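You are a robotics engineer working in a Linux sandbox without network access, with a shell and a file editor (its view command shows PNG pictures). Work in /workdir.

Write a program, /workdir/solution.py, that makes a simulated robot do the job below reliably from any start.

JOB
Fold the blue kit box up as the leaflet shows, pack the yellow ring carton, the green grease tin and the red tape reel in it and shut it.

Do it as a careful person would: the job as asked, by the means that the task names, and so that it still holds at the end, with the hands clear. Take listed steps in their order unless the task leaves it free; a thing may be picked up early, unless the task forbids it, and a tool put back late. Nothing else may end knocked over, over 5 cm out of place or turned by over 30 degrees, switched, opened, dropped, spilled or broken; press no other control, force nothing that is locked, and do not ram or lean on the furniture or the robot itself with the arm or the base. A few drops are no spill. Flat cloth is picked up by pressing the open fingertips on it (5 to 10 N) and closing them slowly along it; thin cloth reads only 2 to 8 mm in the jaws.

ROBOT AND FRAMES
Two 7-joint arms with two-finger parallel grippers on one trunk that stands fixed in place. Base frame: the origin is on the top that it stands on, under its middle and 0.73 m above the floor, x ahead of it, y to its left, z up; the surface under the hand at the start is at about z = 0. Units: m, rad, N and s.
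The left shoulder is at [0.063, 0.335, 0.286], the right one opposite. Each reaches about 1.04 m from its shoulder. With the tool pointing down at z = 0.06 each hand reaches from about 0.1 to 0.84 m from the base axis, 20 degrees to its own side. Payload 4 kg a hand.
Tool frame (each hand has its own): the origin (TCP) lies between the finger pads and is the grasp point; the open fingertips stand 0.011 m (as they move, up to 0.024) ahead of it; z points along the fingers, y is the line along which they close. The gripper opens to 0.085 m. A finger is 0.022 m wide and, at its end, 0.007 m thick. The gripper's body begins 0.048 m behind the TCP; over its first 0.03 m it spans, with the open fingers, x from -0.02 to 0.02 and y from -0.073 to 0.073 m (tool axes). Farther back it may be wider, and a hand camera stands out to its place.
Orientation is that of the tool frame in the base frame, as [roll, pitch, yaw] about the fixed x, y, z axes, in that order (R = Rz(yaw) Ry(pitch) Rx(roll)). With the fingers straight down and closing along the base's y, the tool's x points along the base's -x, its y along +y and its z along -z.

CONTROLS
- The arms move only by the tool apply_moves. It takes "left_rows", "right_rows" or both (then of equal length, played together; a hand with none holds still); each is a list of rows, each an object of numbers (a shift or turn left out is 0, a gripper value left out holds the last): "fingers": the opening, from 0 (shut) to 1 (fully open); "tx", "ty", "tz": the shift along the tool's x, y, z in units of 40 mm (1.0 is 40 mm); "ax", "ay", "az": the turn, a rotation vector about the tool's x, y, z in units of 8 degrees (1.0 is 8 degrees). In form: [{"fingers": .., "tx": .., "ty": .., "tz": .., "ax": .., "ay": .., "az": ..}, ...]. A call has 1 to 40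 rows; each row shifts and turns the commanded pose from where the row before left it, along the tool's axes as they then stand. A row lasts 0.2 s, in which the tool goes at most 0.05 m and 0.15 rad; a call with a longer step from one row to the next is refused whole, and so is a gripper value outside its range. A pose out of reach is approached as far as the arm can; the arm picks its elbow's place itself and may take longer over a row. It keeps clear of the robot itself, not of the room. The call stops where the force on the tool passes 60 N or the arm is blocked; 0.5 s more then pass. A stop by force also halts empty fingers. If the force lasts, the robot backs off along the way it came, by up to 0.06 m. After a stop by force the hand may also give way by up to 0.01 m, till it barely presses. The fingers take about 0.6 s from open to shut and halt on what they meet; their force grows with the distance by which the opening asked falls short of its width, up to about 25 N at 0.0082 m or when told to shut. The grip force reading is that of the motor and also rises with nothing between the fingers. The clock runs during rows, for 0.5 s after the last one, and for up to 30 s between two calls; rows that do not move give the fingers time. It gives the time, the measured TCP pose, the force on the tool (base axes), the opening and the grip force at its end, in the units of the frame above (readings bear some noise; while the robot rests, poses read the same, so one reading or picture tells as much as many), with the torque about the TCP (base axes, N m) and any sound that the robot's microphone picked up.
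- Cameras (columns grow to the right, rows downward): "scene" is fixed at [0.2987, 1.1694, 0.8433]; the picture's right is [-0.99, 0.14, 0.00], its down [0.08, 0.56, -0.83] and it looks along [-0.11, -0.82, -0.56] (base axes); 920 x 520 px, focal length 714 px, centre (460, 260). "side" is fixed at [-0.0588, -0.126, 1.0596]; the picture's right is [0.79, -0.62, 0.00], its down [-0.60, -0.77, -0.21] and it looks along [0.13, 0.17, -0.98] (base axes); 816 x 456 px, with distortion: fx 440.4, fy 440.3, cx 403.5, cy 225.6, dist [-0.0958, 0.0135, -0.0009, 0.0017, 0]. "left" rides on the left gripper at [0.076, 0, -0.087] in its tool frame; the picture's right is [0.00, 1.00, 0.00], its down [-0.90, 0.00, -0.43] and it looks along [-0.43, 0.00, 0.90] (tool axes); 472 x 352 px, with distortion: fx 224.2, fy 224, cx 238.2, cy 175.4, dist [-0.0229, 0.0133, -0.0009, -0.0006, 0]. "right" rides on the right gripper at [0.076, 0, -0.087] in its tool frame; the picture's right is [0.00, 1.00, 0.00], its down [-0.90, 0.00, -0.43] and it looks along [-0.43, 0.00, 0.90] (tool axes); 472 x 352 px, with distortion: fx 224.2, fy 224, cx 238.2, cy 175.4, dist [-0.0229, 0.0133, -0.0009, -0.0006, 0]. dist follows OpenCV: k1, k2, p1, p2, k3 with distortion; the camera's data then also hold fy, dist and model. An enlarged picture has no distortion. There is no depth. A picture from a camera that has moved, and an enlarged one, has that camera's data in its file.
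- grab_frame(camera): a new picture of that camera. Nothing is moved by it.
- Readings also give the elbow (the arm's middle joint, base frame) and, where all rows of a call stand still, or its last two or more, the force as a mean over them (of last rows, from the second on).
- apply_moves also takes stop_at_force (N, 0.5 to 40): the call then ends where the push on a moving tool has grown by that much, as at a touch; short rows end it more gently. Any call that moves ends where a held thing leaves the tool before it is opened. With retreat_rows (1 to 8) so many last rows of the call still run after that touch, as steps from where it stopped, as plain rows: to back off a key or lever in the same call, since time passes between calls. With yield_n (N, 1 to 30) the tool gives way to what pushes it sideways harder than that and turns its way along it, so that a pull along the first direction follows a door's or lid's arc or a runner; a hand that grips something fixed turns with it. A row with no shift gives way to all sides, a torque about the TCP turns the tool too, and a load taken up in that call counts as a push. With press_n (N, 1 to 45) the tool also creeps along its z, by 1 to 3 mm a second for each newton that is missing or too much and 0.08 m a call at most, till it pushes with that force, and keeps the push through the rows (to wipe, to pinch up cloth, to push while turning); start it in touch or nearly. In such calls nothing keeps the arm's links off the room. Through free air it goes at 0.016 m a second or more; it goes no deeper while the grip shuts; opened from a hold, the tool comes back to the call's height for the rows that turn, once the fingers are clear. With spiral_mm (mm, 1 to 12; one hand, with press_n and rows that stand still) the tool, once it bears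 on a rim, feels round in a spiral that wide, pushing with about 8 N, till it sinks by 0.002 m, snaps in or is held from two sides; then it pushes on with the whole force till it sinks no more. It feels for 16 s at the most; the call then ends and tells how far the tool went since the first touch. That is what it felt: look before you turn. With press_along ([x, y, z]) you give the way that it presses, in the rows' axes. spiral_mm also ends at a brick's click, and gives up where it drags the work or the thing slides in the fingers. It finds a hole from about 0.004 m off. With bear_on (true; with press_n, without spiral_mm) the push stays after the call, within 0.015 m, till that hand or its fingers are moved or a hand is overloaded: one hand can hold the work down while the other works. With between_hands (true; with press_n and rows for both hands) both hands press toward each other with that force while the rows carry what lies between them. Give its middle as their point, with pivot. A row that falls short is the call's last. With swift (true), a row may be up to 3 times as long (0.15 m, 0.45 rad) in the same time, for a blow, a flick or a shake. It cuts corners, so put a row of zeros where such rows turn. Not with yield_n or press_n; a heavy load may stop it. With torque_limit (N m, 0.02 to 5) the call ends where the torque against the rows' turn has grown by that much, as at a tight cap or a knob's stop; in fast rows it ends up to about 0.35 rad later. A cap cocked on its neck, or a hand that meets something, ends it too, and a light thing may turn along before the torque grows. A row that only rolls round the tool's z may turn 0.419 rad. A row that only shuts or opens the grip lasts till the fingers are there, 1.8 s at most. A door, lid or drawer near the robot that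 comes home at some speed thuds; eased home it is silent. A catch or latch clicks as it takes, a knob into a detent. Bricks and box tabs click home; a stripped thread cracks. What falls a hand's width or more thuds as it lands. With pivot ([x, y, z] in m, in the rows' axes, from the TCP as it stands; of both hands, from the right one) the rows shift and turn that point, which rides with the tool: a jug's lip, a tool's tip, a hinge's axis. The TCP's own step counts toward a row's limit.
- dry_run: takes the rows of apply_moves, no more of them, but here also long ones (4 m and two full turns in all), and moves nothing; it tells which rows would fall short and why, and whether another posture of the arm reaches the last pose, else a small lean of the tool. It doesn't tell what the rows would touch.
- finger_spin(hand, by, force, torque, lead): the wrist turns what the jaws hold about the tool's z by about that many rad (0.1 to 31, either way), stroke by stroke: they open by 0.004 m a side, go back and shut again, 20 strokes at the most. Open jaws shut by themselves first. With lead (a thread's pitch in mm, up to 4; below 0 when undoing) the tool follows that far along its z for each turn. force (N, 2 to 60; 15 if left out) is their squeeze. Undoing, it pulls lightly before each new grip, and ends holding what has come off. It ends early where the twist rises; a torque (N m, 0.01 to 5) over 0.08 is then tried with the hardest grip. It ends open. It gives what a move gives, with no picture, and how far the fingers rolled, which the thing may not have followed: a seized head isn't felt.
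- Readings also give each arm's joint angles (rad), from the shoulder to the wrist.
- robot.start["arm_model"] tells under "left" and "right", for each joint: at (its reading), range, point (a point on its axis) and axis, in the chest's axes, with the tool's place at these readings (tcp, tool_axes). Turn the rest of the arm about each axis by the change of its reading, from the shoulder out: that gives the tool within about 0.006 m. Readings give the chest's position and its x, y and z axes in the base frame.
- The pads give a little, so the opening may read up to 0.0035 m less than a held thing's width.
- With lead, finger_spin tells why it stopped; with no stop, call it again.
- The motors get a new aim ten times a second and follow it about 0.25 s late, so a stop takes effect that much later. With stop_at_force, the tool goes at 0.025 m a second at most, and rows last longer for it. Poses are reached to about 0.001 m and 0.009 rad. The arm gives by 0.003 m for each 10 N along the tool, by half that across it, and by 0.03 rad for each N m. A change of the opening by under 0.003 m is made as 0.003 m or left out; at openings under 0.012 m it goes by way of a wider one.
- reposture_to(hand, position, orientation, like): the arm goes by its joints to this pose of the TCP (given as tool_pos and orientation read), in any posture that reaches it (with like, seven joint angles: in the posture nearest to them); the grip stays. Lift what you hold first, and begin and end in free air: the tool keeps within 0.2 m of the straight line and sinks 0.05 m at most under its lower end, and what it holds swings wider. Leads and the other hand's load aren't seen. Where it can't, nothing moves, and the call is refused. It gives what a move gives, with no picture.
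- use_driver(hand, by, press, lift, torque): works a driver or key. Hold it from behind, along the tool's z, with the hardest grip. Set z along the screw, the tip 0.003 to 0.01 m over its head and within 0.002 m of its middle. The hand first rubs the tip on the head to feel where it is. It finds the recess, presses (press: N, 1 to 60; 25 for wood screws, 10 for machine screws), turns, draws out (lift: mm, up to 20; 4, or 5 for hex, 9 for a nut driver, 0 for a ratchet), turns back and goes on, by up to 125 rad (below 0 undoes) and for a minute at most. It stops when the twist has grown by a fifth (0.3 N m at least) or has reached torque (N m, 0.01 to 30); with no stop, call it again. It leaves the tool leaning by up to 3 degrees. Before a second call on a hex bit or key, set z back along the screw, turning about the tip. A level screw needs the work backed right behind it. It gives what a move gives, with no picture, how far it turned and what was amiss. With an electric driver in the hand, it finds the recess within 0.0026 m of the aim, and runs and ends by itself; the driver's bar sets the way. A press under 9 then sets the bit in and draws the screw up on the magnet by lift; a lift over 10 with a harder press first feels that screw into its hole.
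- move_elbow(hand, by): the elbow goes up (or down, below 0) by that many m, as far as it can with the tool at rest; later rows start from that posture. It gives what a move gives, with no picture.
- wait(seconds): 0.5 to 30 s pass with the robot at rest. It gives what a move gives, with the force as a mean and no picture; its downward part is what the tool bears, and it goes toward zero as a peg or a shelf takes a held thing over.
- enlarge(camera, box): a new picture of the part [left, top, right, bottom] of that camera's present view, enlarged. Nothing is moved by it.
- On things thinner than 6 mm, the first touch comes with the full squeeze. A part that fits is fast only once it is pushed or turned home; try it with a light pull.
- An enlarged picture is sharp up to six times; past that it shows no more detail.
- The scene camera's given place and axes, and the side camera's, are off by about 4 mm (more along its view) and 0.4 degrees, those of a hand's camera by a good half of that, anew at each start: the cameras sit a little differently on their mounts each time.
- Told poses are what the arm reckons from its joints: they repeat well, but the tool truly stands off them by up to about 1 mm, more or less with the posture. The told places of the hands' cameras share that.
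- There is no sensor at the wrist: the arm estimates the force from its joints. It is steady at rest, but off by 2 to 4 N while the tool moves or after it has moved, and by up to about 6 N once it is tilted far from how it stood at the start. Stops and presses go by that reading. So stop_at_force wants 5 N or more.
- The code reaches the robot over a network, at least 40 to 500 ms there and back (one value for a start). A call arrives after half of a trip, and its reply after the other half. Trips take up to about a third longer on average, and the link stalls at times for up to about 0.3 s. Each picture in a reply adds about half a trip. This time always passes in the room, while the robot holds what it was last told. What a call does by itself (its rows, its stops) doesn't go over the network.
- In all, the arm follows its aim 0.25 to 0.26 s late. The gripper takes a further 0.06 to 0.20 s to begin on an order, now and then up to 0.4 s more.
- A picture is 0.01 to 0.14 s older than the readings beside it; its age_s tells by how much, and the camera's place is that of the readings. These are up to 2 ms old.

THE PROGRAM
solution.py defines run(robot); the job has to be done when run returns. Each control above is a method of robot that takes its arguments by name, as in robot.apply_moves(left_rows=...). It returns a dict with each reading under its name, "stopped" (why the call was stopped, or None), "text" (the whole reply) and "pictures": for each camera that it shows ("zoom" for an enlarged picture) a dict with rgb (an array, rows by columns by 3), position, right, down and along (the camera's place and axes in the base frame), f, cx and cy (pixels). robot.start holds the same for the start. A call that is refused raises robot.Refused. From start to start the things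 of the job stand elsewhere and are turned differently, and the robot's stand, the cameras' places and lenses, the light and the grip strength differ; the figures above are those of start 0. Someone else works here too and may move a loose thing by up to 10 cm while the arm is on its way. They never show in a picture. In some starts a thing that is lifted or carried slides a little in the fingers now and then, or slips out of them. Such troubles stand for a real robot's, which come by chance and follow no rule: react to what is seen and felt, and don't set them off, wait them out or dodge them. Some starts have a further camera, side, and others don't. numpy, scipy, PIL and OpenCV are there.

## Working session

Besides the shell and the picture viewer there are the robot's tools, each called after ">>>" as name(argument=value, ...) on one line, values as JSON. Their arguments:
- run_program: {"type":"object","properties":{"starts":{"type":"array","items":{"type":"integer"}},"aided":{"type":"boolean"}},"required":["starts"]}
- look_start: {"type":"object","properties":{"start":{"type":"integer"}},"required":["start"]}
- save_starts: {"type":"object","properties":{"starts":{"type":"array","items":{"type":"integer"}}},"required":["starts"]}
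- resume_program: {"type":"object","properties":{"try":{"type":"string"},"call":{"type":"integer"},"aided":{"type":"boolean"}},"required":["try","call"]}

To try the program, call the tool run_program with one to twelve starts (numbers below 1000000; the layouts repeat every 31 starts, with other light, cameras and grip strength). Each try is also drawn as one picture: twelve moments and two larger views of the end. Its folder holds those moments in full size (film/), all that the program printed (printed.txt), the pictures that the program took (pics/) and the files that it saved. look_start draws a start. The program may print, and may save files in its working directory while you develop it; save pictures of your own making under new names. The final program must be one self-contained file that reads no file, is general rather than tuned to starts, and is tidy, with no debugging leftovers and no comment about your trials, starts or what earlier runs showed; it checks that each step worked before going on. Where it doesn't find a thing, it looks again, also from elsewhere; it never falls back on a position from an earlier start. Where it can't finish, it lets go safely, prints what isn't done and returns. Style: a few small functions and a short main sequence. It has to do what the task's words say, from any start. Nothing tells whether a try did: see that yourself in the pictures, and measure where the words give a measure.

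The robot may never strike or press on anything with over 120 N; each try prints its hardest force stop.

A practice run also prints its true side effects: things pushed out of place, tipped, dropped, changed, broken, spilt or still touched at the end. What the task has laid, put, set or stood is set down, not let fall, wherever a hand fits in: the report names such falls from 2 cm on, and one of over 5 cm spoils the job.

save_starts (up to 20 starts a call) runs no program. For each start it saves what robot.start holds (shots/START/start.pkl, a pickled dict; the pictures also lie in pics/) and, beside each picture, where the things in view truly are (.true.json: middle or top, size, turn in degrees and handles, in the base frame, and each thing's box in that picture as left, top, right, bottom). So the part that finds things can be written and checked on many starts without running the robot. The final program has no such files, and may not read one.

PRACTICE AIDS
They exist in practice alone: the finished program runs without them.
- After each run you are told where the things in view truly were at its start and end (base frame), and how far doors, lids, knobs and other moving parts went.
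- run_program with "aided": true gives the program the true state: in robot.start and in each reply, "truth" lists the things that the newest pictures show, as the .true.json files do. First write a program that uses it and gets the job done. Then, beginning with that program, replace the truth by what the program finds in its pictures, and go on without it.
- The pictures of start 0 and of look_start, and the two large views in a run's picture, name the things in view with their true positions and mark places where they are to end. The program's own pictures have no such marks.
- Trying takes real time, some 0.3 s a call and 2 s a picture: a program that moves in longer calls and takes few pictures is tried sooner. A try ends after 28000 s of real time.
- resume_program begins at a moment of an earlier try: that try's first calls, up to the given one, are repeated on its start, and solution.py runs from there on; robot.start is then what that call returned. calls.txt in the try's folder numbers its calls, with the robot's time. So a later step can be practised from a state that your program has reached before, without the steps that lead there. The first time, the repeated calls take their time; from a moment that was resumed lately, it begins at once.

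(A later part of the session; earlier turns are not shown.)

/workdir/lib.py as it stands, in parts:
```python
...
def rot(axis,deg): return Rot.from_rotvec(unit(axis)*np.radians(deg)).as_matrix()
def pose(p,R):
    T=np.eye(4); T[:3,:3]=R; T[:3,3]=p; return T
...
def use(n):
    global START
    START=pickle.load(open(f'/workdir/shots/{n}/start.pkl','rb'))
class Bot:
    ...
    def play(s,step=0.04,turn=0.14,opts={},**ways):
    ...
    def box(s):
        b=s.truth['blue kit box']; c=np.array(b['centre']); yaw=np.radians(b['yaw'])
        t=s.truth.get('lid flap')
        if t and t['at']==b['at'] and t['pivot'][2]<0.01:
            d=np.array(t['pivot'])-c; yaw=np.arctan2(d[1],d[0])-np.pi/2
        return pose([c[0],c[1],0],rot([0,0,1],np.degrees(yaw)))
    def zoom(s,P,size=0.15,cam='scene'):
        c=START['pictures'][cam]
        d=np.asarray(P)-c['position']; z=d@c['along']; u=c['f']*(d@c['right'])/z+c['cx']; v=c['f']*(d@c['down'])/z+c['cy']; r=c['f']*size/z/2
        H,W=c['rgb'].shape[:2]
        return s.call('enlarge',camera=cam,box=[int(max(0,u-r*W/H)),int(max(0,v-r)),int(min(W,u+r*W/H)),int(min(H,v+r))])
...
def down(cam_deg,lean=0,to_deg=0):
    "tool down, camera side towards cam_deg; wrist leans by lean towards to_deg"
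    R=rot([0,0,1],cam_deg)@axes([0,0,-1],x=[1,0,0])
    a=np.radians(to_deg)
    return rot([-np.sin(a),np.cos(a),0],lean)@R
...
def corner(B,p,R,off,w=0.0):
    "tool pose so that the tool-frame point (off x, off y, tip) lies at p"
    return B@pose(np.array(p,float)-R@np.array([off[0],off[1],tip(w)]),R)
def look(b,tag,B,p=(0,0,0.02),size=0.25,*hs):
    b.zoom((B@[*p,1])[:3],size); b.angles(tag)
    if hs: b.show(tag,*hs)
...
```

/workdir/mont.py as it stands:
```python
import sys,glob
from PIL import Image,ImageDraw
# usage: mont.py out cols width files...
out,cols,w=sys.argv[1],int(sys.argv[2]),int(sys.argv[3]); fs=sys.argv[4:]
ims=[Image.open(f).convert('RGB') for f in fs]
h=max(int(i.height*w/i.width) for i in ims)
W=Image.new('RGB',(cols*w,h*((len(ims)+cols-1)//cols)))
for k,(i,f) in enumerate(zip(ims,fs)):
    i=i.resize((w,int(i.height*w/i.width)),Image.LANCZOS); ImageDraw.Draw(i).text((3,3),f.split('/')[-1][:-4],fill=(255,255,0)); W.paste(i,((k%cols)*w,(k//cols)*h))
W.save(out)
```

View /workdir/v/m.png

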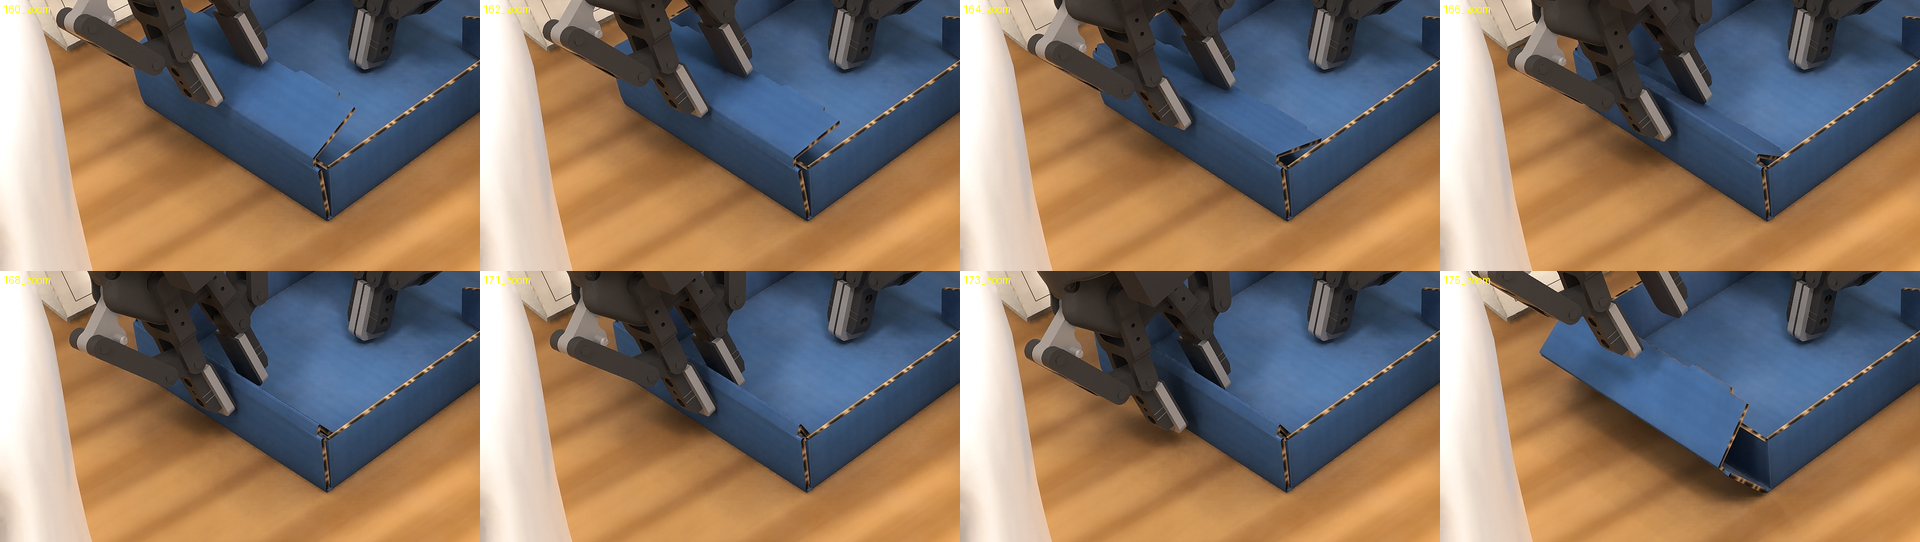

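View /workdir/start0/pics/000_scene.png

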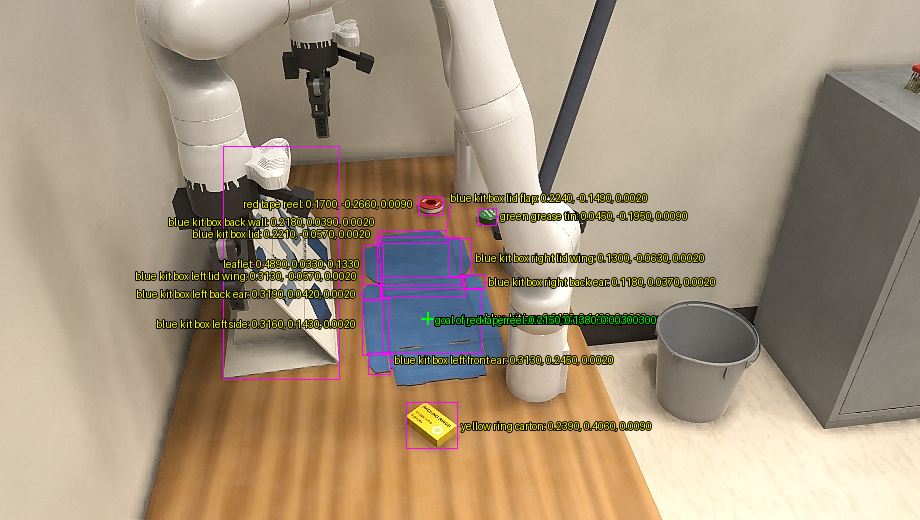

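```bash
cd /workdir && python -c "
import json,glob
f=sorted(glob.glob('shots/8/pics/*scene*.true.json'))[0]
d=json.load(open(f))
for t in (d if isinstance(d,list) else d.get('things',d)): print(t)
"; ls v pics exp
```

```text
{'name': 'blue kit box', 'centre': [0.214, 0.049, 0.002], 'size': [0.163, 0.163, 0.003], 'yaw': -172.0, 'tilt': 0, 'foot_top_z': [0.0, 0.003], 'box': [260, 283, 428, 394]}
{'name': 'yellow ring carton', 'centre': [0.186, 0.325, 0.009], 'size': [0.07, 0.042, 0.018], 'yaw': 36.0, 'tilt': 0, 'foot_top_z': [0.0, 0.018], 'box': [128, 444, 151, 475]}
{'name': 'blue kit box inside', 'top': [0.214, 0.047, 0.003], 'size': [0.136, 0.126], 'yaw': -172.0}
{'name': 'green grease tin', 'centre': [0.176, -0.363, 0.009], 'size': [0.05, 0.05, 0.018], 'yaw': 133.0, 'tilt': 0, 'foot_top_z': [0.0, 0.018], 'box': [538, 212, 565, 236]}
{'name': 'red tape reel', 'centre': [0.038, -0.222, 0.009], 'size': [0.054, 0.053, 0.017], 'yaw': 64.0, 'tilt': 0, 'foot_top_z': [0.0, 0.017], 'box': [547, 281, 584, 312]}
{'name': 'leaflet', 'centre': [0.511, -0.101, 0.133], 'size': [0.42, 0.193, 0.265], 'yaw': -90.0, 'tilt': 0, 'foot_top_z': [0.0, 0.265], 'box': [136, 28, 429, 290]}
{'name': 'blue kit box left lid wing', 'centre': [0.332, -0.137, 0.002], 'handles': [[0.341, -0.144, 0.002]], 'moves': 'turns', 'axis': [0.14, -0.99, 0.0], 'pivot': [0.317, -0.136, 0.002], 'now': 0.0, 'shut_open': [90.0, 0.0], 'box': [362, 227, 420, 270]}
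{'name': 'blue kit box lid flap', 'centre': [0.253, -0.237, 0.002], 'handles': [[0.254, -0.245, 0.002]], 'moves': 'turns', 'axis': [-0.99, -0.14, 0.0], 'pivot': [0.251, -0.222, 0.002], 'now': 0.0, 'shut_open': [90.0, 0.0], 'box': [427, 223, 500, 257]}
{'name': 'blue kit box lid', 'centre': [0.241, -0.147, 0.002], 'moves': 'turns', 'axis': [-0.99, -0.14, 0.0], 'pivot': [0.23, -0.071, 0.002], 'now': 0.0, 'shut_open': [90.0, 0.0], 'box': [363, 228, 496, 305]}
{'name': 'blue kit box left front ear', 'centre': [0.3, 0.164, 0.002], 'handles': [[0.289, 0.181, 0.002]], 'moves': 'turns', 'axis': [0.99, 0.14, 0.0], 'pivot': [0.304, 0.14, 0.002], 'now': 0.0, 'shut_open': [90.0, 0.0], 'box': [238, 329, 260, 353]}
{'name': 'blue kit box left side', 'centre': [0.314, 0.063, 0.002], 'moves': 'turns', 'axis': [0.14, -0.99, 0.0], 'pivot': [0.294, 0.06, 0.002], 'now': 0.0, 'shut_open': [90.0, 0.0], 'box': [242, 275, 341, 340]}
{'name': 'blue kit box left back ear', 'centre': [0.327, -0.037, 0.002], 'handles': [[0.322, -0.054, 0.002]], 'moves': 'turns', 'axis': [-0.99, -0.14, 0.0], 'pivot': [0.325, -0.015, 0.002], 'now': 0.0, 'shut_open': [90.0, 0.0], 'box': [325, 263, 361, 283]}
{'name': 'blue kit box front wall', 'centre': [0.2, 0.149, 0.002], 'moves': 'turns', 'axis': [0.99, 0.14, 0.0], 'pivot': [0.202, 0.13, 0.002], 'now': -0.0, 'shut_open': [90.0, 0.0], 'box': [241, 341, 348, 413]}
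{'name': 'blue kit box wall top', 'centre': [0.197, 0.172, 0.002], 'moves': 'turns', 'axis': [0.99, 0.14, 0.0], 'pivot': [0.197, 0.168, 0.002], 'now': 0.0, 'shut_open': [90.0, 0.0], 'box': [242, 360, 324, 414]}
{'name': 'blue kit box inner wall', 'centre': [0.194, 0.194, 0.002], 'handles': [[0.192, 0.205, 0.002]], 'moves': 'turns', 'axis': [0.99, 0.14, 0.0], 'pivot': [0.196, 0.175, 0.002], 'now': 0.0, 'shut_open': [90.0, 0.0], 'box': [243, 366, 321, 433]}
{'name': 'blue kit box right lid wing', 'centre': [0.15, -0.162, 0.002], 'handles': [[0.143, -0.171, 0.002]], 'moves': 'turns', 'axis': [-0.14, 0.99, 0.0], 'pivot': [0.164, -0.157, 0.002], 'now': 0.0, 'shut_open': [90.0, 0.0], 'box': [459, 265, 494, 304]}
exp:
e1.py
e10.py
e11.py
e12.py
e13.py
e14.py
e2.py
e3.py
e4.py
e5.py
e6.py
e7.py
e8.py
e9.py

pics:

v:
layouts.png
m.png
rect.png
scene_0.png
scene_12.png
scene_18.png
scene_24.png
scene_30.png
scene_6.png
top_0.png
top_16.png
```

View /workdir/v/rect.png

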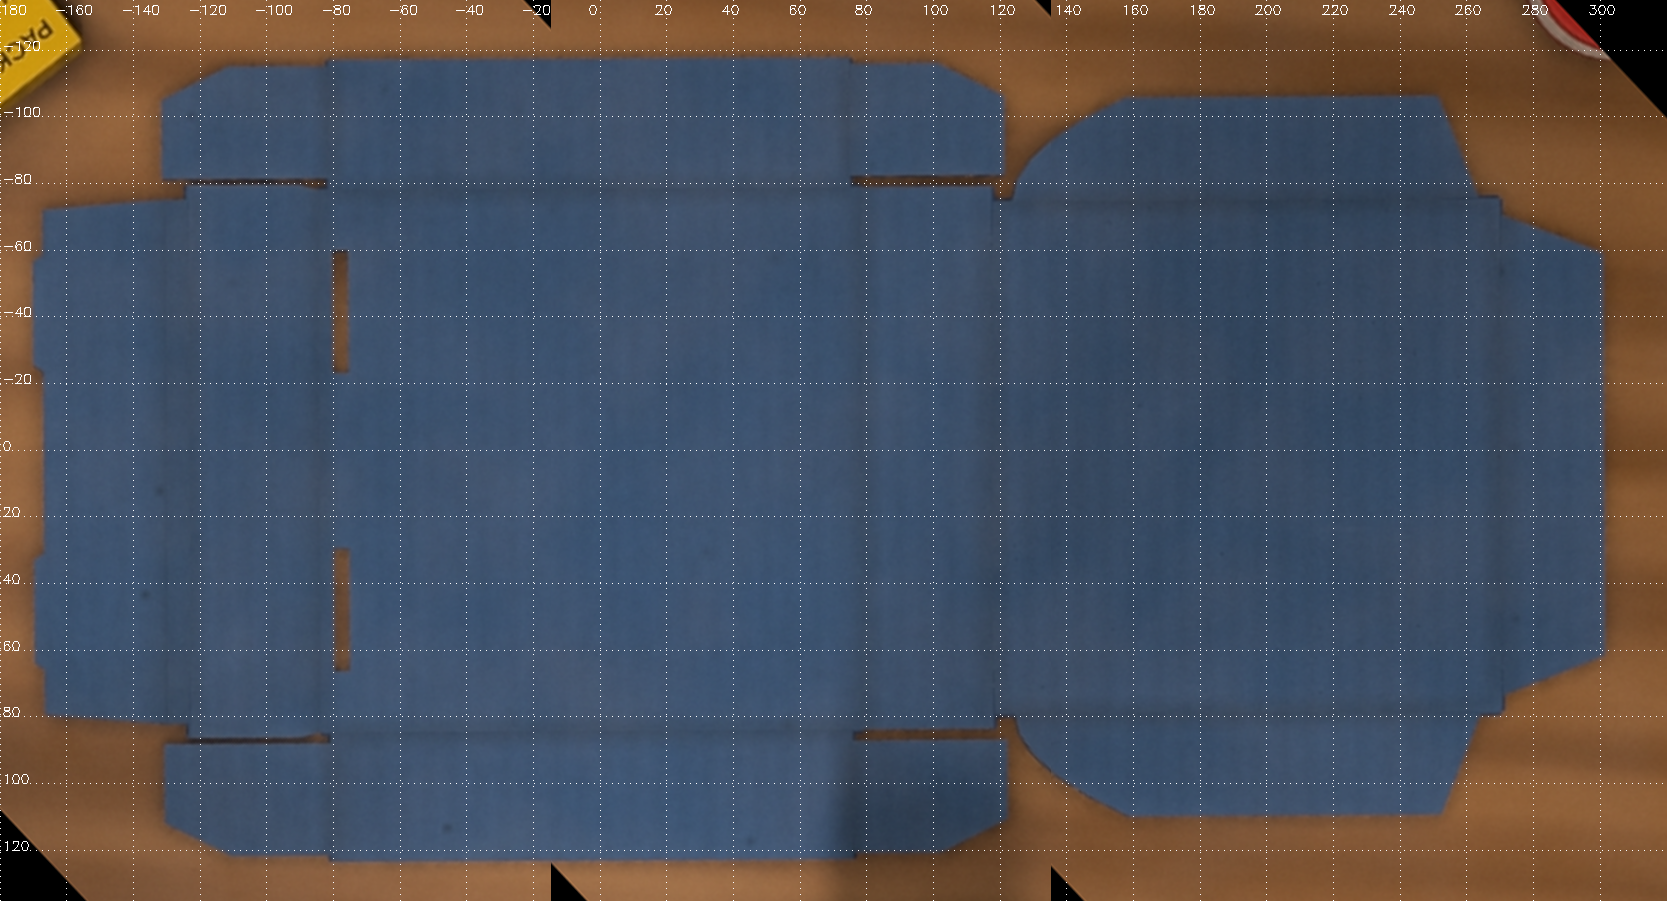

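View /workdir/v/layouts.png

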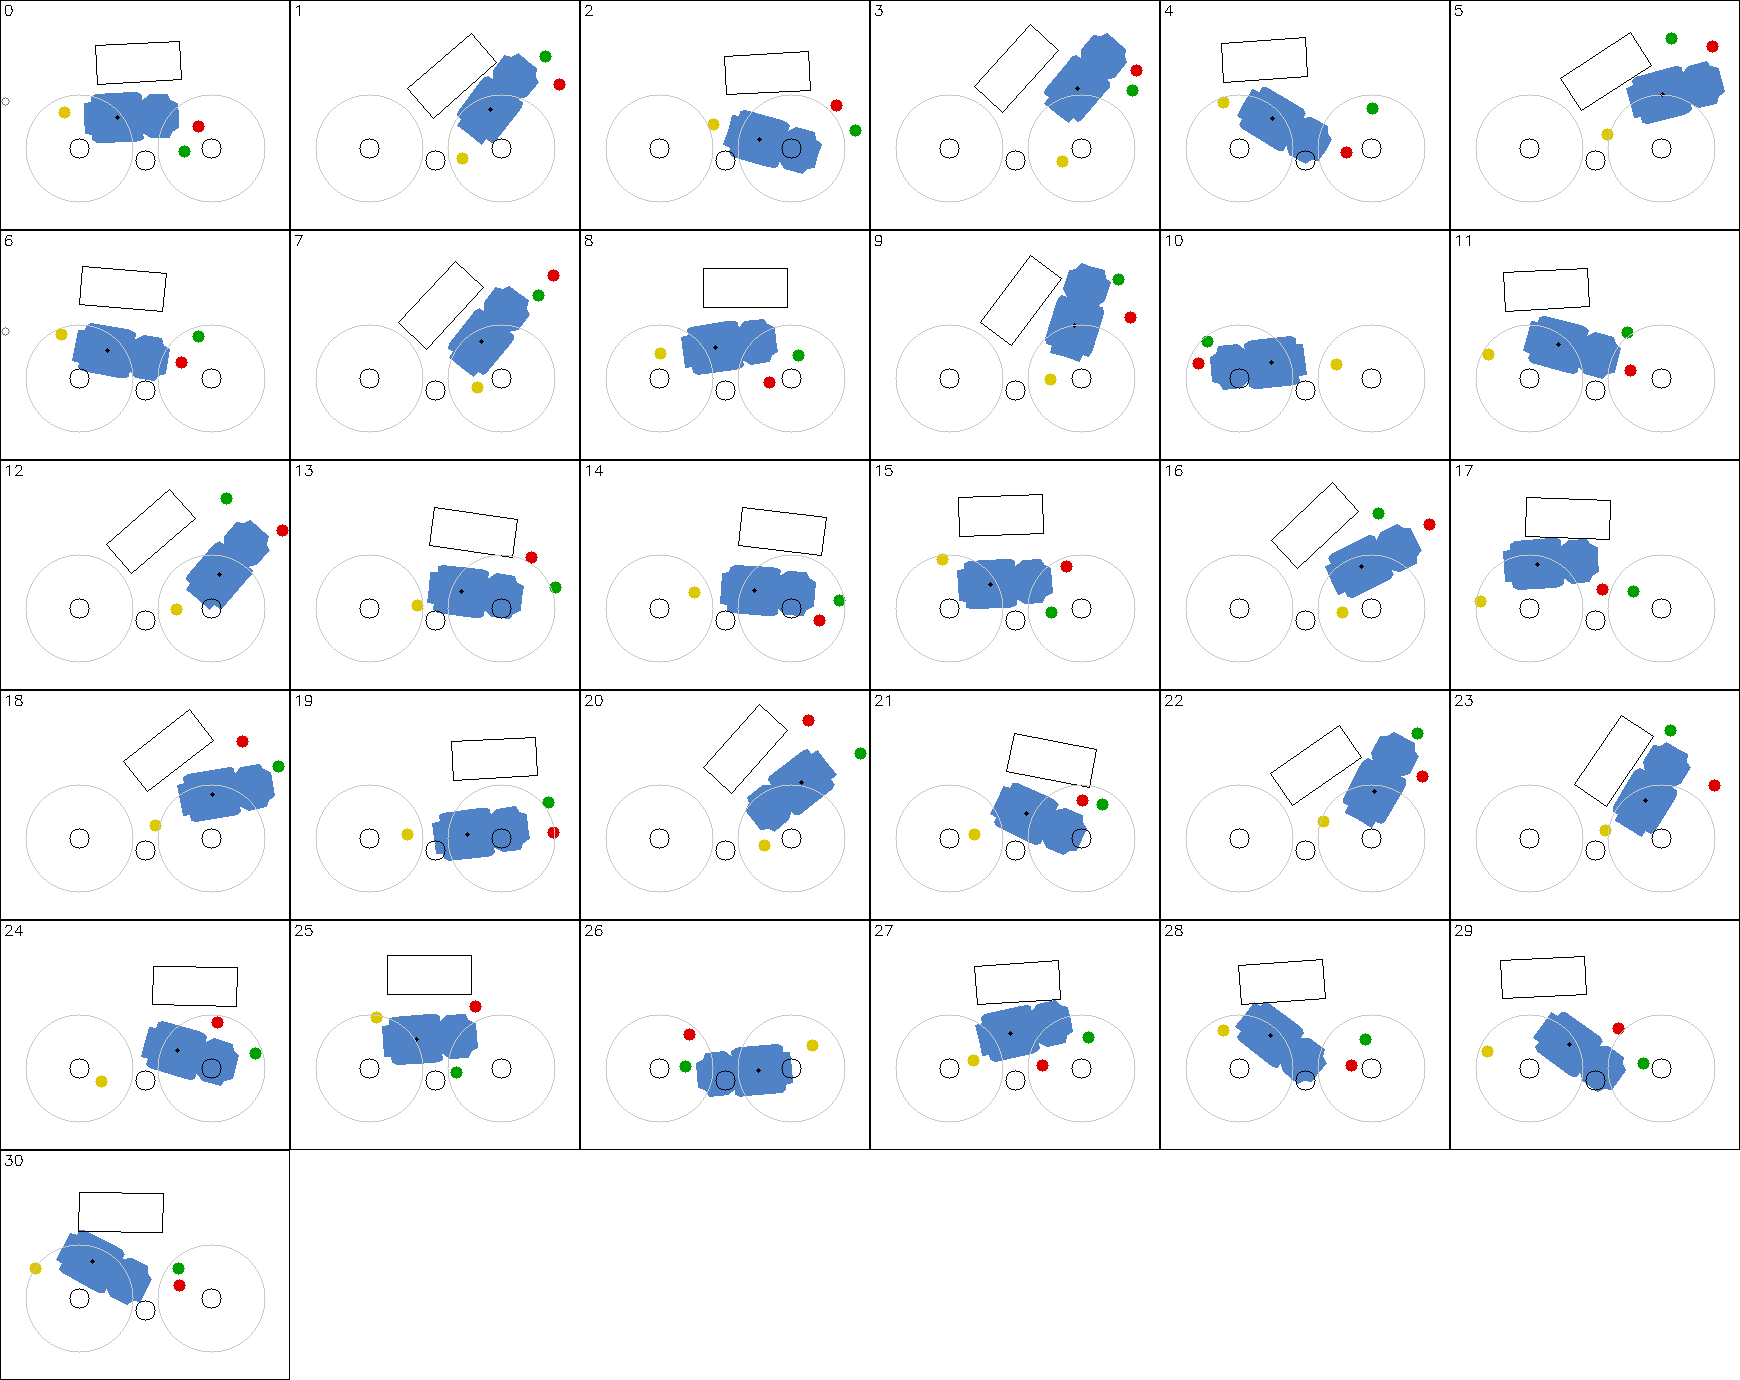

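```bash
cd /workdir && cat > exp/e14.py <<'EOF'
def run(robot):
    use(8)
    b=Bot(robot); b.zoom([0.25,0.0,0],0.3); B=b.box(); h='left'
    # side-edge lift at the -x edge of the inner wall, closed fingers' side face
    R=down(180,5,180)
    Hf=B@pose([0,-0.0816,0],np.eye(3))
    see=lambda t:look(b,t,Hf,(0,-0.04,0.03),0.18,h,'right')
    r=0.066; xe=-0.0775
    def C(dx,th,dz=0.0):
        t=np.radians(th); return corner(Hf,[xe+dx,-r*np.cos(t),r*np.sin(t)+dz],R,(-0.011,0))
    b.play(left=[(C(-0.008,0,0.08),0.0),C(-0.008,0,0.012)])
    b.play(left=[C(-0.008,0,0.002),C(-0.008,0,-0.002),C(0.009,0,-0.002)],step=0.006); see('in')
    b.play(left=[C(0.009,t,-0.002) for t in range(5,31,5)],step=0.008); see('30')
    b.play(left=[C(0.009,t,-0.002) for t in range(35,61,5)],step=0.008); see('60')
    b.play(left=[C(0.009,t,-0.002) for t in range(65,91,5)],step=0.008); see('90')
    b.play(left=[C(-0.012,90,-0.002)],step=0.008); see('free')
EOF
./mk exp/e14.py
```

```text
(no output)
```

>>> resume_program(try="027_start8", call=107, aided=true)

```text
start 8: the program ran to its end; ended at 204 s after 12 calls; force stops 0; side effects: kit box is still touched; picture: runs/028_start8/film.png
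truly, at the start (base frame, m): blue kit box middle [0.214, 0.049, 0.002], turned -172.0 degrees; yellow ring carton middle [0.186, 0.325, 0.009], turned 36.0 degrees; blue kit box inside top [0.214, 0.047, 0.003], turned -172.0 degrees; green grease tin middle [0.176, -0.363, 0.009], turned 133.0 degrees; red tape reel middle [0.038, -0.222, 0.009], turned 64.0 degrees; leaflet middle [0.511, -0.101, 0.133], turned -90.0 degrees; blue kit box left lid wing middle [0.332, -0.137, 0.002], turned to 0.0 degrees (shut 90.0, open 0.0); blue kit box lid flap middle [0.253, -0.237, 0.002], turned to 0.0 degrees (shut 90.0, open 0.0); blue kit box lid middle [0.241, -0.147, 0.002], turned to 0.0 degrees (shut 90.0, open 0.0); blue kit box left front ear middle [0.3, 0.164, 0.002], turned to 0.0 degrees (shut 90.0, open 0.0); blue kit box left side middle [0.314, 0.063, 0.002], turned to 0.0 degrees (shut 90.0, open 0.0); blue kit box left back ear middle [0.327, -0.037, 0.002], turned to 0.0 degrees (shut 90.0, open 0.0); blue kit box front wall middle [0.2, 0.149, 0.002], turned to -0.0 degrees (shut 90.0, open 0.0); blue kit box wall top middle [0.197, 0.172, 0.002], turned to 0.0 degrees (shut 90.0, open 0.0); blue kit box inner wall middle [0.194, 0.194, 0.002], turned to 0.0 degrees (shut 90.0, open 0.0); blue kit box right lid wing middle [0.15, -0.162, 0.002], turned to 0.0 degrees (shut 90.0, open 0.0)
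truly, at the end (base frame, m): blue kit box middle [0.257, 0.019, 0.001], turned -175.0 degrees; yellow ring carton middle [0.186, 0.325, 0.009], turned 36.0 degrees; blue kit box inside top [0.257, 0.017, 0.003], turned -175.0 degrees; green grease tin middle [0.176, -0.363, 0.009], turned 133.0 degrees; red tape reel middle [0.038, -0.222, 0.009], turned 64.0 degrees; blue kit box back wall middle [0.266, -0.082, 0.002], turned to 0.4 degrees (shut 90.0, open 0.0); blue kit box left back ear middle [0.325, -0.054, 0.023], turned to 90.0 degrees (shut 90.0, open 0.0); blue kit box right back ear middle [0.204, -0.066, 0.022], turned to 87.0 degrees (shut 90.0, open 0.0); blue kit box left front ear middle [0.309, 0.102, 0.023], turned to 88.9 degrees (shut 90.0, open 0.0); blue kit box left side middle [0.34, 0.026, 0.021], turned to 84.9 degrees (shut 90.0, open 0.0); blue kit box right side middle [0.175, 0.011, 0.021], turned to 86.0 degrees (shut 90.0, open 0.0); blue kit box right front ear middle [0.191, 0.092, 0.023], turned to 87.7 degrees (shut 90.0, open 0.0); blue kit box front wall middle [0.248, 0.119, 0.002], turned to 0.2 degrees (shut 90.0, open 0.0); blue kit box wall top middle [0.246, 0.142, 0.002], turned to 1.0 degrees (shut 90.0, open 0.0); blue kit box inner wall middle [0.244, 0.165, 0.003], turned to 1.1 degrees (shut 90.0, open 0.0); blue kit box lid middle [0.275, -0.178, 0.002], turned to -0.5 degrees (shut 90.0, open 0.0)
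truly, parts that move: blue kit box left lid wing turns from 90 (shut) to 0 (open) degrees: 0 at the start, 0 to 0 on the way, 0 at the end; blue kit box lid flap turns from 90 (shut) to 0 (open) degrees: 0 at the start, 0 to 0 on the way, 0 at the end; blue kit box lid turns from 90 (shut) to 0 (open) degrees: 0 at the start, -0.5 to 0 on the way, -0.5 at the end; blue kit box left front ear turns from 90 (shut) to 0 (open) degrees: 0 at the start, 0 to 89 on the way, 88.9 at the end; blue kit box left side turns from 90 (shut) to 0 (open) degrees: 0 at the start, 0 to 92.3 on the way, 84.9 at the end; blue kit box left back ear turns from 90 (shut) to 0 (open) degrees: 0 at the start, 0 to 90 on the way, 90 at the end; blue kit box front wall turns from 90 (shut) to 0 (open) degrees: -0 at the start, -0 to 0.2 on the way, 0.2 at the end; blue kit box wall top turns from 90 (shut) to 0 (open) degrees: 0 at the start, 0 to 1 on the way, 1 at the end
cmd restored (188.5, (0.3616, 0.0846, 0.095), (0.2623, -0.0194, 0.0283)) (188.5, (0.3615, 0.0847, 0.095), (0.2623, -0.0191, 0.0282))
[4] in {'left back ear': 90.0, 'right back ear': 87.0, 'left front ear': 88.9, 'left side': 84.9, 'right side': 86.0, 'right front ear': 87.7} box [0.258, 0.018, 0.001] -176.0 0
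[4] in left t=194.5 err(mm) [ 7.1 -0.   3.3] rot 0.019 F [10.8  1.6  4.6] w 0.0 g 15.6
[4] in right t=194.5 err(mm) [ 0.1  1.  11.7] rot 0.007 F [-2.6 -2.2 29.1] w 0.0 g 14.7
[6] 30 {'inner wall': 1.1} box [0.257, 0.018, 0.001] -175.0 0
[6] 30 left t=196.9 err(mm) [ 0.2 -0.9  0.6] rot 0.003 F [-0.9 -2.8  0.1] w 0.0 g 18.8
[6] 30 right t=196.9 err(mm) [-0.5  0.9 11.8] rot 0.006 F [-3.5 -2.3 28.7] w 0.0 g 15.2
[8] 60 {} box [0.257, 0.019, 0.001] -175.0 0
[8] 60 left t=199.4 err(mm) [-0.1 -0.4  0.5] rot 0.004 F [-0.2 -0.6  0.8] w 0.0 g 18.9
[8] 60 right t=199.4 err(mm) [-0.4  0.9 11.8] rot 0.006 F [-3.7 -2.5 28.7] w 0.0 g 15.4
[10] 90 {} box [0.257, 0.019, 0.001] -175.0 0
[10] 90 left t=201.8 err(mm) [ 0.5 -0.9  0.4] rot 0.003 F [ 0.6 -0.2  1.8] w 0.0 g 18.2
[10] 90 right t=201.8 err(mm) [-0.4  0.9 11.8] rot 0.006 F [-3.3 -2.1 28.8] w 0.0 g 15.3
[12] free {} box [0.257, 0.019, 0.001] -175.0 0
[12] free left t=203.6 err(mm) [ 0.8 -0.3  0.7] rot 0.003 F [-0.9  0.2 -1.2] w 0.0 g 18.4
[12] free right t=203.6 err(mm) [-0.3  0.9 11.8] rot 0.006 F [-3.4 -2.1 28.8] w 0.0 g 14.5
```

```bash
cd /workdir && sed -i 's/R=down(180,5,180)/R=down(180,0,180)/; s/C(0.009/C(0.011/g' exp/e14.py && python - <<'EOF'
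s=open('/workdir/exp/e14.py').read()
s=s.replace("b.play(left=[C(0.011,t,-0.002) for t in range(5,31,5)],step=0.008); see('30')","b.play(left=[C(0.011,t,-0.002) for t in range(2,11,2)],step=0.008); see('10')\n    b.play(left=[C(0.011,t,-0.002) for t in range(15,31,5)],step=0.008); see('30')")
open('/workdir/exp/e14.py','w').write(s)
EOF
./mk exp/e14.py
```

```text
(no output)
```

>>> resume_program(try="027_start8", call=107, aided=true)

```text
start 8: the program ran to its end; ended at 206 s after 14 calls; force stops 0; side effects: kit box is still touched; picture: runs/029_start8/film.png
truly, at the start (base frame, m): blue kit box middle [0.214, 0.049, 0.002], turned -172.0 degrees; yellow ring carton middle [0.186, 0.325, 0.009], turned 36.0 degrees; blue kit box inside top [0.214, 0.047, 0.003], turned -172.0 degrees; green grease tin middle [0.176, -0.363, 0.009], turned 133.0 degrees; red tape reel middle [0.038, -0.222, 0.009], turned 64.0 degrees; leaflet middle [0.511, -0.101, 0.133], turned -90.0 degrees; blue kit box left lid wing middle [0.332, -0.137, 0.002], turned to 0.0 degrees (shut 90.0, open 0.0); blue kit box lid flap middle [0.253, -0.237, 0.002], turned to 0.0 degrees (shut 90.0, open 0.0); blue kit box lid middle [0.241, -0.147, 0.002], turned to 0.0 degrees (shut 90.0, open 0.0); blue kit box left front ear middle [0.3, 0.164, 0.002], turned to 0.0 degrees (shut 90.0, open 0.0); blue kit box left side middle [0.314, 0.063, 0.002], turned to 0.0 degrees (shut 90.0, open 0.0); blue kit box left back ear middle [0.327, -0.037, 0.002], turned to 0.0 degrees (shut 90.0, open 0.0); blue kit box front wall middle [0.2, 0.149, 0.002], turned to -0.0 degrees (shut 90.0, open 0.0); blue kit box wall top middle [0.197, 0.172, 0.002], turned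 to 0.0 degrees (shut 90.0, open 0.0); blue kit box inner wall middle [0.194, 0.194, 0.002], turned to 0.0 degrees (shut 90.0, open 0.0); blue kit box right lid wing middle [0.15, -0.162, 0.002], turned to 0.0 degrees (shut 90.0, open 0.0)
truly, at the end (base frame, m): blue kit box middle [0.256, 0.018, 0.001], turned -174.0 degrees; yellow ring carton middle [0.186, 0.325, 0.009], turned 36.0 degrees; blue kit box inside top [0.256, 0.017, 0.003], turned -174.0 degrees; green grease tin middle [0.176, -0.363, 0.009], turned 133.0 degrees; red tape reel middle [0.038, -0.222, 0.009], turned 64.0 degrees; blue kit box back wall middle [0.267, -0.082, 0.002], turned to 0.5 degrees (shut 90.0, open 0.0); blue kit box left back ear middle [0.325, -0.053, 0.023], turned to 90.0 degrees (shut 90.0, open 0.0); blue kit box right back ear middle [0.204, -0.067, 0.022], turned to 87.0 degrees (shut 90.0, open 0.0); blue kit box left front ear middle [0.306, 0.103, 0.023], turned to 88.9 degrees (shut 90.0, open 0.0); blue kit box left side middle [0.339, 0.027, 0.021], turned to 84.9 degrees (shut 90.0, open 0.0); blue kit box right side middle [0.173, 0.009, 0.021], turned to 86.0 degrees (shut 90.0, open 0.0); blue kit box right front ear middle [0.189, 0.091, 0.023], turned to 87.7 degrees (shut 90.0, open 0.0); blue kit box front wall middle [0.245, 0.119, 0.002], turned to 1.0 degrees (shut 90.0, open 0.0); blue kit box wall top middle [0.242, 0.142, 0.002], turned to 0.5 degrees (shut 90.0, open 0.0); blue kit box inner wall middle [0.24, 0.164, 0.003], turned to 1.0 degrees (shut 90.0, open 0.0); blue kit box lid middle [0.277, -0.178, 0.002], turned to -0.5 degrees (shut 90.0, open 0.0)
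truly, parts that move: blue kit box left lid wing turns from 90 (shut) to 0 (open) degrees: 0 at the start, 0 to 0 on the way, 0 at the end; blue kit box lid flap turns from 90 (shut) to 0 (open) degrees: 0 at the start, 0 to 0 on the way, 0 at the end; blue kit box lid turns from 90 (shut) to 0 (open) degrees: 0 at the start, -0.5 to 0 on the way, -0.5 at the end; blue kit box left front ear turns from 90 (shut) to 0 (open) degrees: 0 at the start, 0 to 89 on the way, 88.9 at the end; blue kit box left side turns from 90 (shut) to 0 (open) degrees: 0 at the start, 0 to 84.9 on the way, 84.9 at the end; blue kit box left back ear turns from 90 (shut) to 0 (open) degrees: 0 at the start, 0 to 90 on the way, 90 at the end; blue kit box front wall turns from 90 (shut) to 0 (open) degrees: -0 at the start, -0 to 8.2 on the way, 1 at the end; blue kit box wall top turns from 90 (shut) to 0 (open) degrees: 0 at the start, 0 to 1.5 on the way, 0.5 at the end
cmd restored (188.5, (0.3616, 0.0846, 0.095), (0.2623, -0.0194, 0.0283)) (188.5, (0.3615, 0.0847, 0.095), (0.2623, -0.0191, 0.0282))
[4] in {'left back ear': 90.0, 'right back ear': 87.0, 'left front ear': 88.9, 'left side': 84.9, 'right side': 86.0, 'right front ear': 87.7} box [0.257, 0.018, 0.001] -175.0 0
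[4] in left t=194.7 err(mm) [5.1 1.  1.9] rot 0.010 F [8.6 2.5 0.7] w 0.0 g 19.1
[4] in right t=194.7 err(mm) [-0.6  0.4 11.8] rot 0.006 F [-2.8 -2.5 29.4] w 0.0 g 14.9
[6] 10 {'front wall': 8.2, 'wall top': 1.5} box [0.256, 0.018, 0.001] -174.0 0
[6] 10 left t=197.0 err(mm) [3.  0.8 0.2] rot 0.008 F [5.1 1.3 0. ] w 0.0 g 18.6
[6] 10 right t=197.0 err(mm) [-1.   0.4 11.8] rot 0.005 F [-3.5 -2.8 29.3] w 0.0 g 15.3
[8] 30 {'front wall': 1.0} box [0.256, 0.018, 0.001] -174.0 0
[8] 30 left t=199.0 err(mm) [-0.1 -0.6  0.6] rot 0.006 F [-0.5 -2.2  1.1] w 0.0 g 18.6
[8] 30 right t=199.0 err(mm) [-1.1  0.7 11.6] rot 0.005 F [-3.7 -2.3 29.4] w 0.0 g 14.8
[10] 60 {} box [0.256, 0.018, 0.001] -174.0 0
[10] 60 left t=201.4 err(mm) [-0.  -0.3  0.9] rot 0.006 F [ 0.   0.7 -0.3] w 0.0 g 18.6
[10] 60 right t=201.4 err(mm) [-1.   0.7 11.6] rot 0.004 F [-4.  -2.4 29.1] w 0.0 g 14.7
[12] 90 {} box [0.256, 0.018, 0.001] -174.0 0
[12] 90 left t=203.8 err(mm) [-0.2 -0.4  1. ] rot 0.006 F [-0.9 -0.8 -0.1] w 0.0 g 18.5
[12] 90 right t=203.8 err(mm) [-1.   0.7 11.6] rot 0.004 F [-3.9 -2.4 29. ] w 0.0 g 15.4
[14] free {} box [0.256, 0.018, 0.001] -174.0 0
[14] free left t=205.7 err(mm) [ 0.1 -0.5  0.7] rot 0.007 F [-2.5 -1.5 -0.4] w 0.0 g 18.7
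[14] free right t=205.7 err(mm) [-1.   0.8 11.6] rot 0.004 F [-3.7 -2.1 29.5] w 0.0 g 15.5
```

```bash
cd /workdir && cat > exp/e15.py <<'EOF'
def run(robot):
    use(8)
    b=Bot(robot); b.zoom([0.25,0.0,0],0.3); B=b.box(); h='left'; cam=-1; roll=12; tl=8
    Hf=B@pose([0,-0.0816,0],rot([0,0,1],-90)); L=0.082
    R=rot([1,0,0],roll)@down(90*cam,tl,0); sg=np.sign((R@[0,1,0])[0])
    see=lambda t:look(b,t,Hf,(0,0,0.03),0.16,h)
    D=lambda x,z,w:(corner(Hf,[x/1000,0,z/1000],R,(0,-sg*w/2000),w/1000),w/1000)   # inner face of the inner pad
    for k in range(2):
        b.play(**{h:[D(60,90,0),D(60,90,0),D(60,40,0)]})
        b.play(**{h:[D(25,42,0),D(7,50,0),D(-3,54,0)]},step=0.01); see('closed')
        b.play(**{h:[D(-12,55,0),D(-21,52,0)]},step=0.01); see('closed')
        for x,z,w in ((-24,48,29),(-24,38,28),(-20,29,25),(-15,22,19),(-7.5,16,0)):
            r=b.play(**{h:[D(x,z,w)]*3 if w else [(D(x,z,8)[0],0.0)]*3},step=0.004); see((x,z,w))
            if 'lick' in r['text']: print(r['text'][-200:])
        b.play(**{h:[D(-18,18,28)]*3}); see('open')
        b.play(**{h:[D(-10,80,28)]}); see('out')
        if b.truth['inner wall']['now']+b.truth['wall top']['now']>170: break
EOF
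./mk exp/e15.py
```

```text
(no output)
```

>>> resume_program(try="027_start8", call=141, aided=true)

```text
start 8: the program ran to its end; ended at 276 s after 39 calls; force stops 0; side effects: kit box is still touched; picture: runs/030_start8/film.png
truly, at the start (base frame, m): blue kit box middle [0.214, 0.049, 0.002], turned -172.0 degrees; yellow ring carton middle [0.186, 0.325, 0.009], turned 36.0 degrees; blue kit box inside top [0.214, 0.047, 0.003], turned -172.0 degrees; green grease tin middle [0.176, -0.363, 0.009], turned 133.0 degrees; red tape reel middle [0.038, -0.222, 0.009], turned 64.0 degrees; leaflet middle [0.511, -0.101, 0.133], turned -90.0 degrees; blue kit box left lid wing middle [0.332, -0.137, 0.002], turned to 0.0 degrees (shut 90.0, open 0.0); blue kit box lid flap middle [0.253, -0.237, 0.002], turned to 0.0 degrees (shut 90.0, open 0.0); blue kit box lid middle [0.241, -0.147, 0.002], turned to 0.0 degrees (shut 90.0, open 0.0); blue kit box left front ear middle [0.3, 0.164, 0.002], turned to 0.0 degrees (shut 90.0, open 0.0); blue kit box left side middle [0.314, 0.063, 0.002], turned to 0.0 degrees (shut 90.0, open 0.0); blue kit box left back ear middle [0.327, -0.037, 0.002], turned to 0.0 degrees (shut 90.0, open 0.0); blue kit box front wall middle [0.2, 0.149, 0.002], turned to -0.0 degrees (shut 90.0, open 0.0); blue kit box wall top middle [0.197, 0.172, 0.002], turned to 0.0 degrees (shut 90.0, open 0.0); blue kit box inner wall middle [0.194, 0.194, 0.002], turned to 0.0 degrees (shut 90.0, open 0.0); blue kit box right lid wing middle [0.15, -0.162, 0.002], turned to 0.0 degrees (shut 90.0, open 0.0)
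truly, at the end (base frame, m): blue kit box middle [0.26, 0.018, 0.001], turned -176.0 degrees; yellow ring carton middle [0.186, 0.325, 0.009], turned 36.0 degrees; blue kit box inside top [0.26, 0.016, 0.003], turned -176.0 degrees; green grease tin middle [0.176, -0.363, 0.009], turned 133.0 degrees; red tape reel middle [0.038, -0.222, 0.009], turned 64.0 degrees; blue kit box back wall middle [0.268, -0.083, 0.002], turned to 0.5 degrees (shut 90.0, open 0.0); blue kit box left back ear middle [0.327, -0.055, 0.023], turned to 89.9 degrees (shut 90.0, open 0.0); blue kit box right back ear middle [0.205, -0.066, 0.023], turned to 86.9 degrees (shut 90.0, open 0.0); blue kit box inner wall middle [0.25, 0.138, 0.033], turned to 80.3 degrees (shut 90.0, open 0.0); blue kit box left side middle [0.343, 0.024, 0.021], turned to 83.9 degrees (shut 90.0, open 0.0); blue kit box right side middle [0.177, 0.011, 0.021], turned to 84.7 degrees (shut 90.0, open 0.0); blue kit box wall top middle [0.25, 0.14, 0.013], turned to 8.4 degrees (shut 90.0, open 0.0); blue kit box left front ear middle [0.313, 0.101, 0.023], turned to 89.0 degrees (shut 90.0, open 0.0); blue kit box front wall middle [0.252, 0.118, 0.007], turned to 15.5 degrees (shut 90.0, open 0.0); blue kit box right front ear middle [0.194, 0.092, 0.023], turned to 87.7 degrees (shut 90.0, open 0.0); blue kit box lid middle [0.275, -0.179, 0.002], turned to -0.5 degrees (shut 90.0, open 0.0)
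truly, parts that move: blue kit box left lid wing turns from 90 (shut) to 0 (open) degrees: 0 at the start, 0 to 0 on the way, 0 at the end; blue kit box lid flap turns from 90 (shut) to 0 (open) degrees: 0 at the start, 0 to 0 on the way, 0 at the end; blue kit box lid turns from 90 (shut) to 0 (open) degrees: 0 at the start, -0.5 to 0 on the way, -0.5 at the end; blue kit box left front ear turns from 90 (shut) to 0 (open) degrees: 0 at the start, 0 to 99.5 on the way, 89 at the end; blue kit box left side turns from 90 (shut) to 0 (open) degrees: 0 at the start, 0 to 90 on the way, 83.9 at the end; blue kit box left back ear turns from 90 (shut) to 0 (open) degrees: 0 at the start, 0 to 90 on the way, 89.9 at the end; blue kit box front wall turns from 90 (shut) to 0 (open) degrees: -0 at the start, -0.3 to 90.7 on the way, 15.5 at the end; blue kit box wall top turns from 90 (shut) to 0 (open) degrees: 0 at the start, 0 to 23.8 on the way, 8.4 at the end
right side': 85.0} box [0.26, 0.017, 0.001] -176.0 0
[12] (-20, 29, 25) left t=247.0 err(mm) [ 0.4 -1.4  1. ] rot 0.005 F [ 0.  -1.9  3.2] w 0.0232 g 0.1
[14] (-15, 22, 19) {'inner wall': 144.9, 'left front ear': 91.6, 'right front ear': 91.7} box [0.26, 0.017, 0.001] -176.0 0
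[14] (-15, 22, 19) left t=249.0 err(mm) [ 0.3 -1.1  1.3] rot 0.003 F [ 0.8 -2.1  3.3] w 0.0199 g 0.0
[16] (-7.5, 16, 0) {'inner wall': 147.2, 'wall top': 16.1, 'front wall': 30.8, 'left front ear': 89.0, 'right front ear': 89.0} box [0.26, 0.017, 0.001] -176.0 0
[16] (-7.5, 16, 0) left t=250.9 err(mm) [ 0.5 -0.8  1. ] rot 0.003 F [ 1.3 -3.4  1.8] w 0.0 g 19.2
[18] open {'inner wall': 141.3, 'wall top': 14.1, 'front wall': -0.0, 'right front ear': 87.8} box [0.26, 0.017, 0.001] -176.0 0
[18] open left t=253.1 err(mm) [ 0.1 -0.9  1.3] rot 0.004 F [ 0.8 -2.6  1.2] w 0.0283 g 0.1
[20] out {'inner wall': 85.0, 'wall top': 9.9, 'front wall': 15.5} box [0.26, 0.017, 0.001] -176.0 0
[20] out left t=254.8 err(mm) [ 0.5 -0.6  1. ] rot 0.006 F [-2.3 -2.4 -0.1] w 0.028 g 0.0
[23] closed {'front wall': 26.4} box [0.26, 0.018, 0.001] -176.0 0
[23] closed left t=259.4 err(mm) [ 0.  -0.8  0.1] rot 0.003 F [-0.5 -2.6  0.9] w 0.0 g 17.7
[25] closed {} box [0.26, 0.018, 0.001] -176.0 0
[25] closed left t=261.0 err(mm) [ 0.6 -0.5  0.2] rot 0.003 F [-0.9 -1.4 -0.9] w 0.0 g 18.5
[27] (-24, 48, 29) {} box [0.26, 0.018, 0.001] -176.0 0
[27] (-24, 48, 29) left t=263.4 err(mm) [ 0.3 -0.9  0.1] rot 0.002 F [-0.4 -3.1 -0.2] w 0.0288 g 0.0
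[29] (-24, 38, 28) {} box [0.26, 0.018, 0.001] -176.0 0
[29] (-24, 38, 28) left t=265.7 err(mm) [-0.1 -0.7 -0. ] rot 0.002 F [-0.9 -2.   0.2] w 0.0288 g 0.1
[31] (-20, 29, 25) {'front wall': 24.4} box [0.26, 0.018, 0.001] -176.0 0
[31] (-20, 29, 25) left t=267.9 err(mm) [ 0.  -0.5 -0. ] rot 0.004 F [-0.1 -2.6  0.6] w 0.0249 g 0.0
[33] (-15, 22, 19) {} box [0.26, 0.018, 0.001] -176.0 0
[33] (-15, 22, 19) left t=269.9 err(mm) [ 0.3 -0.5  0.6] rot 0.003 F [-0.3 -0.9 -0.7] w 0.0188 g 0.1
[35] (-7.5, 16, 0) {'front wall': 23.1} box [0.26, 0.018, 0.001] -176.0 0
[35] (-7.5, 16, 0) left t=272.0 err(mm) [ 0.3 -0.8  0.8] rot 0.007 F [-1.3 -1.1  3.4] w 0.0 g 19.8
[37] open {'inner wall': 80.3, 'wall top': 8.4, 'front wall': 15.5} box [0.26, 0.018, 0.001] -176.0 0
[37] open left t=274.1 err(mm) [-0.1 -0.7  0.1] rot 0.007 F [-1.3 -1.2  2.9] w 0.028 g 0.0
[39] out {} box [0.26, 0.018, 0.001] -176.0 0
[39] out left t=275.7 err(mm) [-0.2 -0.9  0.6] rot 0.005 F [-0.2 -1.3 -0.7] w 0.028 g 0.0
```

```bash
cd /workdir && head -14 runs/030_start8/printed.txt && python mont.py v/m.png 4 480 $(ls runs/030_start8/pics/*.png | head -10|tail -8)
```

```text
cmd restored (233.9, (0.2574, 0.1056, 0.1008), (0.263, -0.0206, 0.0281)) (233.9, (0.2572, 0.1056, 0.1007), (0.263, -0.0202, 0.0282))
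[4] closed {'inner wall': 76.4, 'wall top': 10.4, 'left back ear': 89.9, 'right back ear': 86.9, 'front wall': 75.1, 'left side': 84.9, 'right side': 86.0, 'left front ear': 88.1, 'right front ear': 87.8} box [0.26, 0.017, 0.001] -176.0 0
[4] closed left t=238.5 err(mm) [ 0.5 -0.8  0.7] rot 0.005 F [ 0.3 -0.7  1.3] w 0.0 g 19.9
[6] closed {'inner wall': 88.6, 'wall top': 12.4, 'front wall': 73.5} box [0.26, 0.017, 0.001] -176.0 0
[6] closed left t=240.2 err(mm) [-0.2 -1.2  0.2] rot 0.004 F [-1.4  0.1  1.2] w 0.0 g 20.0
[8] (-24, 48, 29) {'inner wall': 109.1, 'front wall': 37.0} box [0.26, 0.017, 0.001] -176.0 0
[8] (-24, 48, 29) left t=242.6 err(mm) [ 0.6 -0.9  1.2] rot 0.008 F [ 0.3 -1.6  0.8] w 0.0288 g 0.0
[10] (-24, 38, 28) {'inner wall': 113.6, 'wall top': 15.0, 'front wall': 39.8, 'left side': 90.0, 'right side': 90.2, 'left front ear': 97.7, 'right front ear': 96.9} box [0.26, 0.017, 0.001] -176.0 0
[10] (-24, 38, 28) left t=244.8 err(mm) [-0.2  1.6  4.6] rot 0.007 F [ 0.5  4.7 10.7] w 0.0311 g 2.6
[12] (-20, 29, 25) {'inner wall': 133.7, 'wall top': 17.4, 'front wall': 35.4, 'left side': 84.4, 'right side': 85.0} box [0.26, 0.017, 0.001] -176.0 0
[12] (-20, 29, 25) left t=247.0 err(mm) [ 0.4 -1.4  1. ] rot 0.005 F [ 0.  -1.9  3.2] w 0.0232 g 0.1
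[14] (-15, 22, 19) {'inner wall': 144.9, 'left front ear': 91.6, 'right front ear': 91.7} box [0.26, 0.017, 0.001] -176.0 0
[14] (-15, 22, 19) left t=249.0 err(mm) [ 0.3 -1.1  1.3] rot 0.003 F [ 0.8 -2.1  3.3] w 0.0199 g 0.0
[16] (-7.5, 16, 0) {'inner wall': 147.2, 'wall top': 16.1, 'front wall': 30.8, 'left front ear': 89.0, 'right front ear': 89.0} box [0.26, 0.017, 0.001] -176.0 0
```

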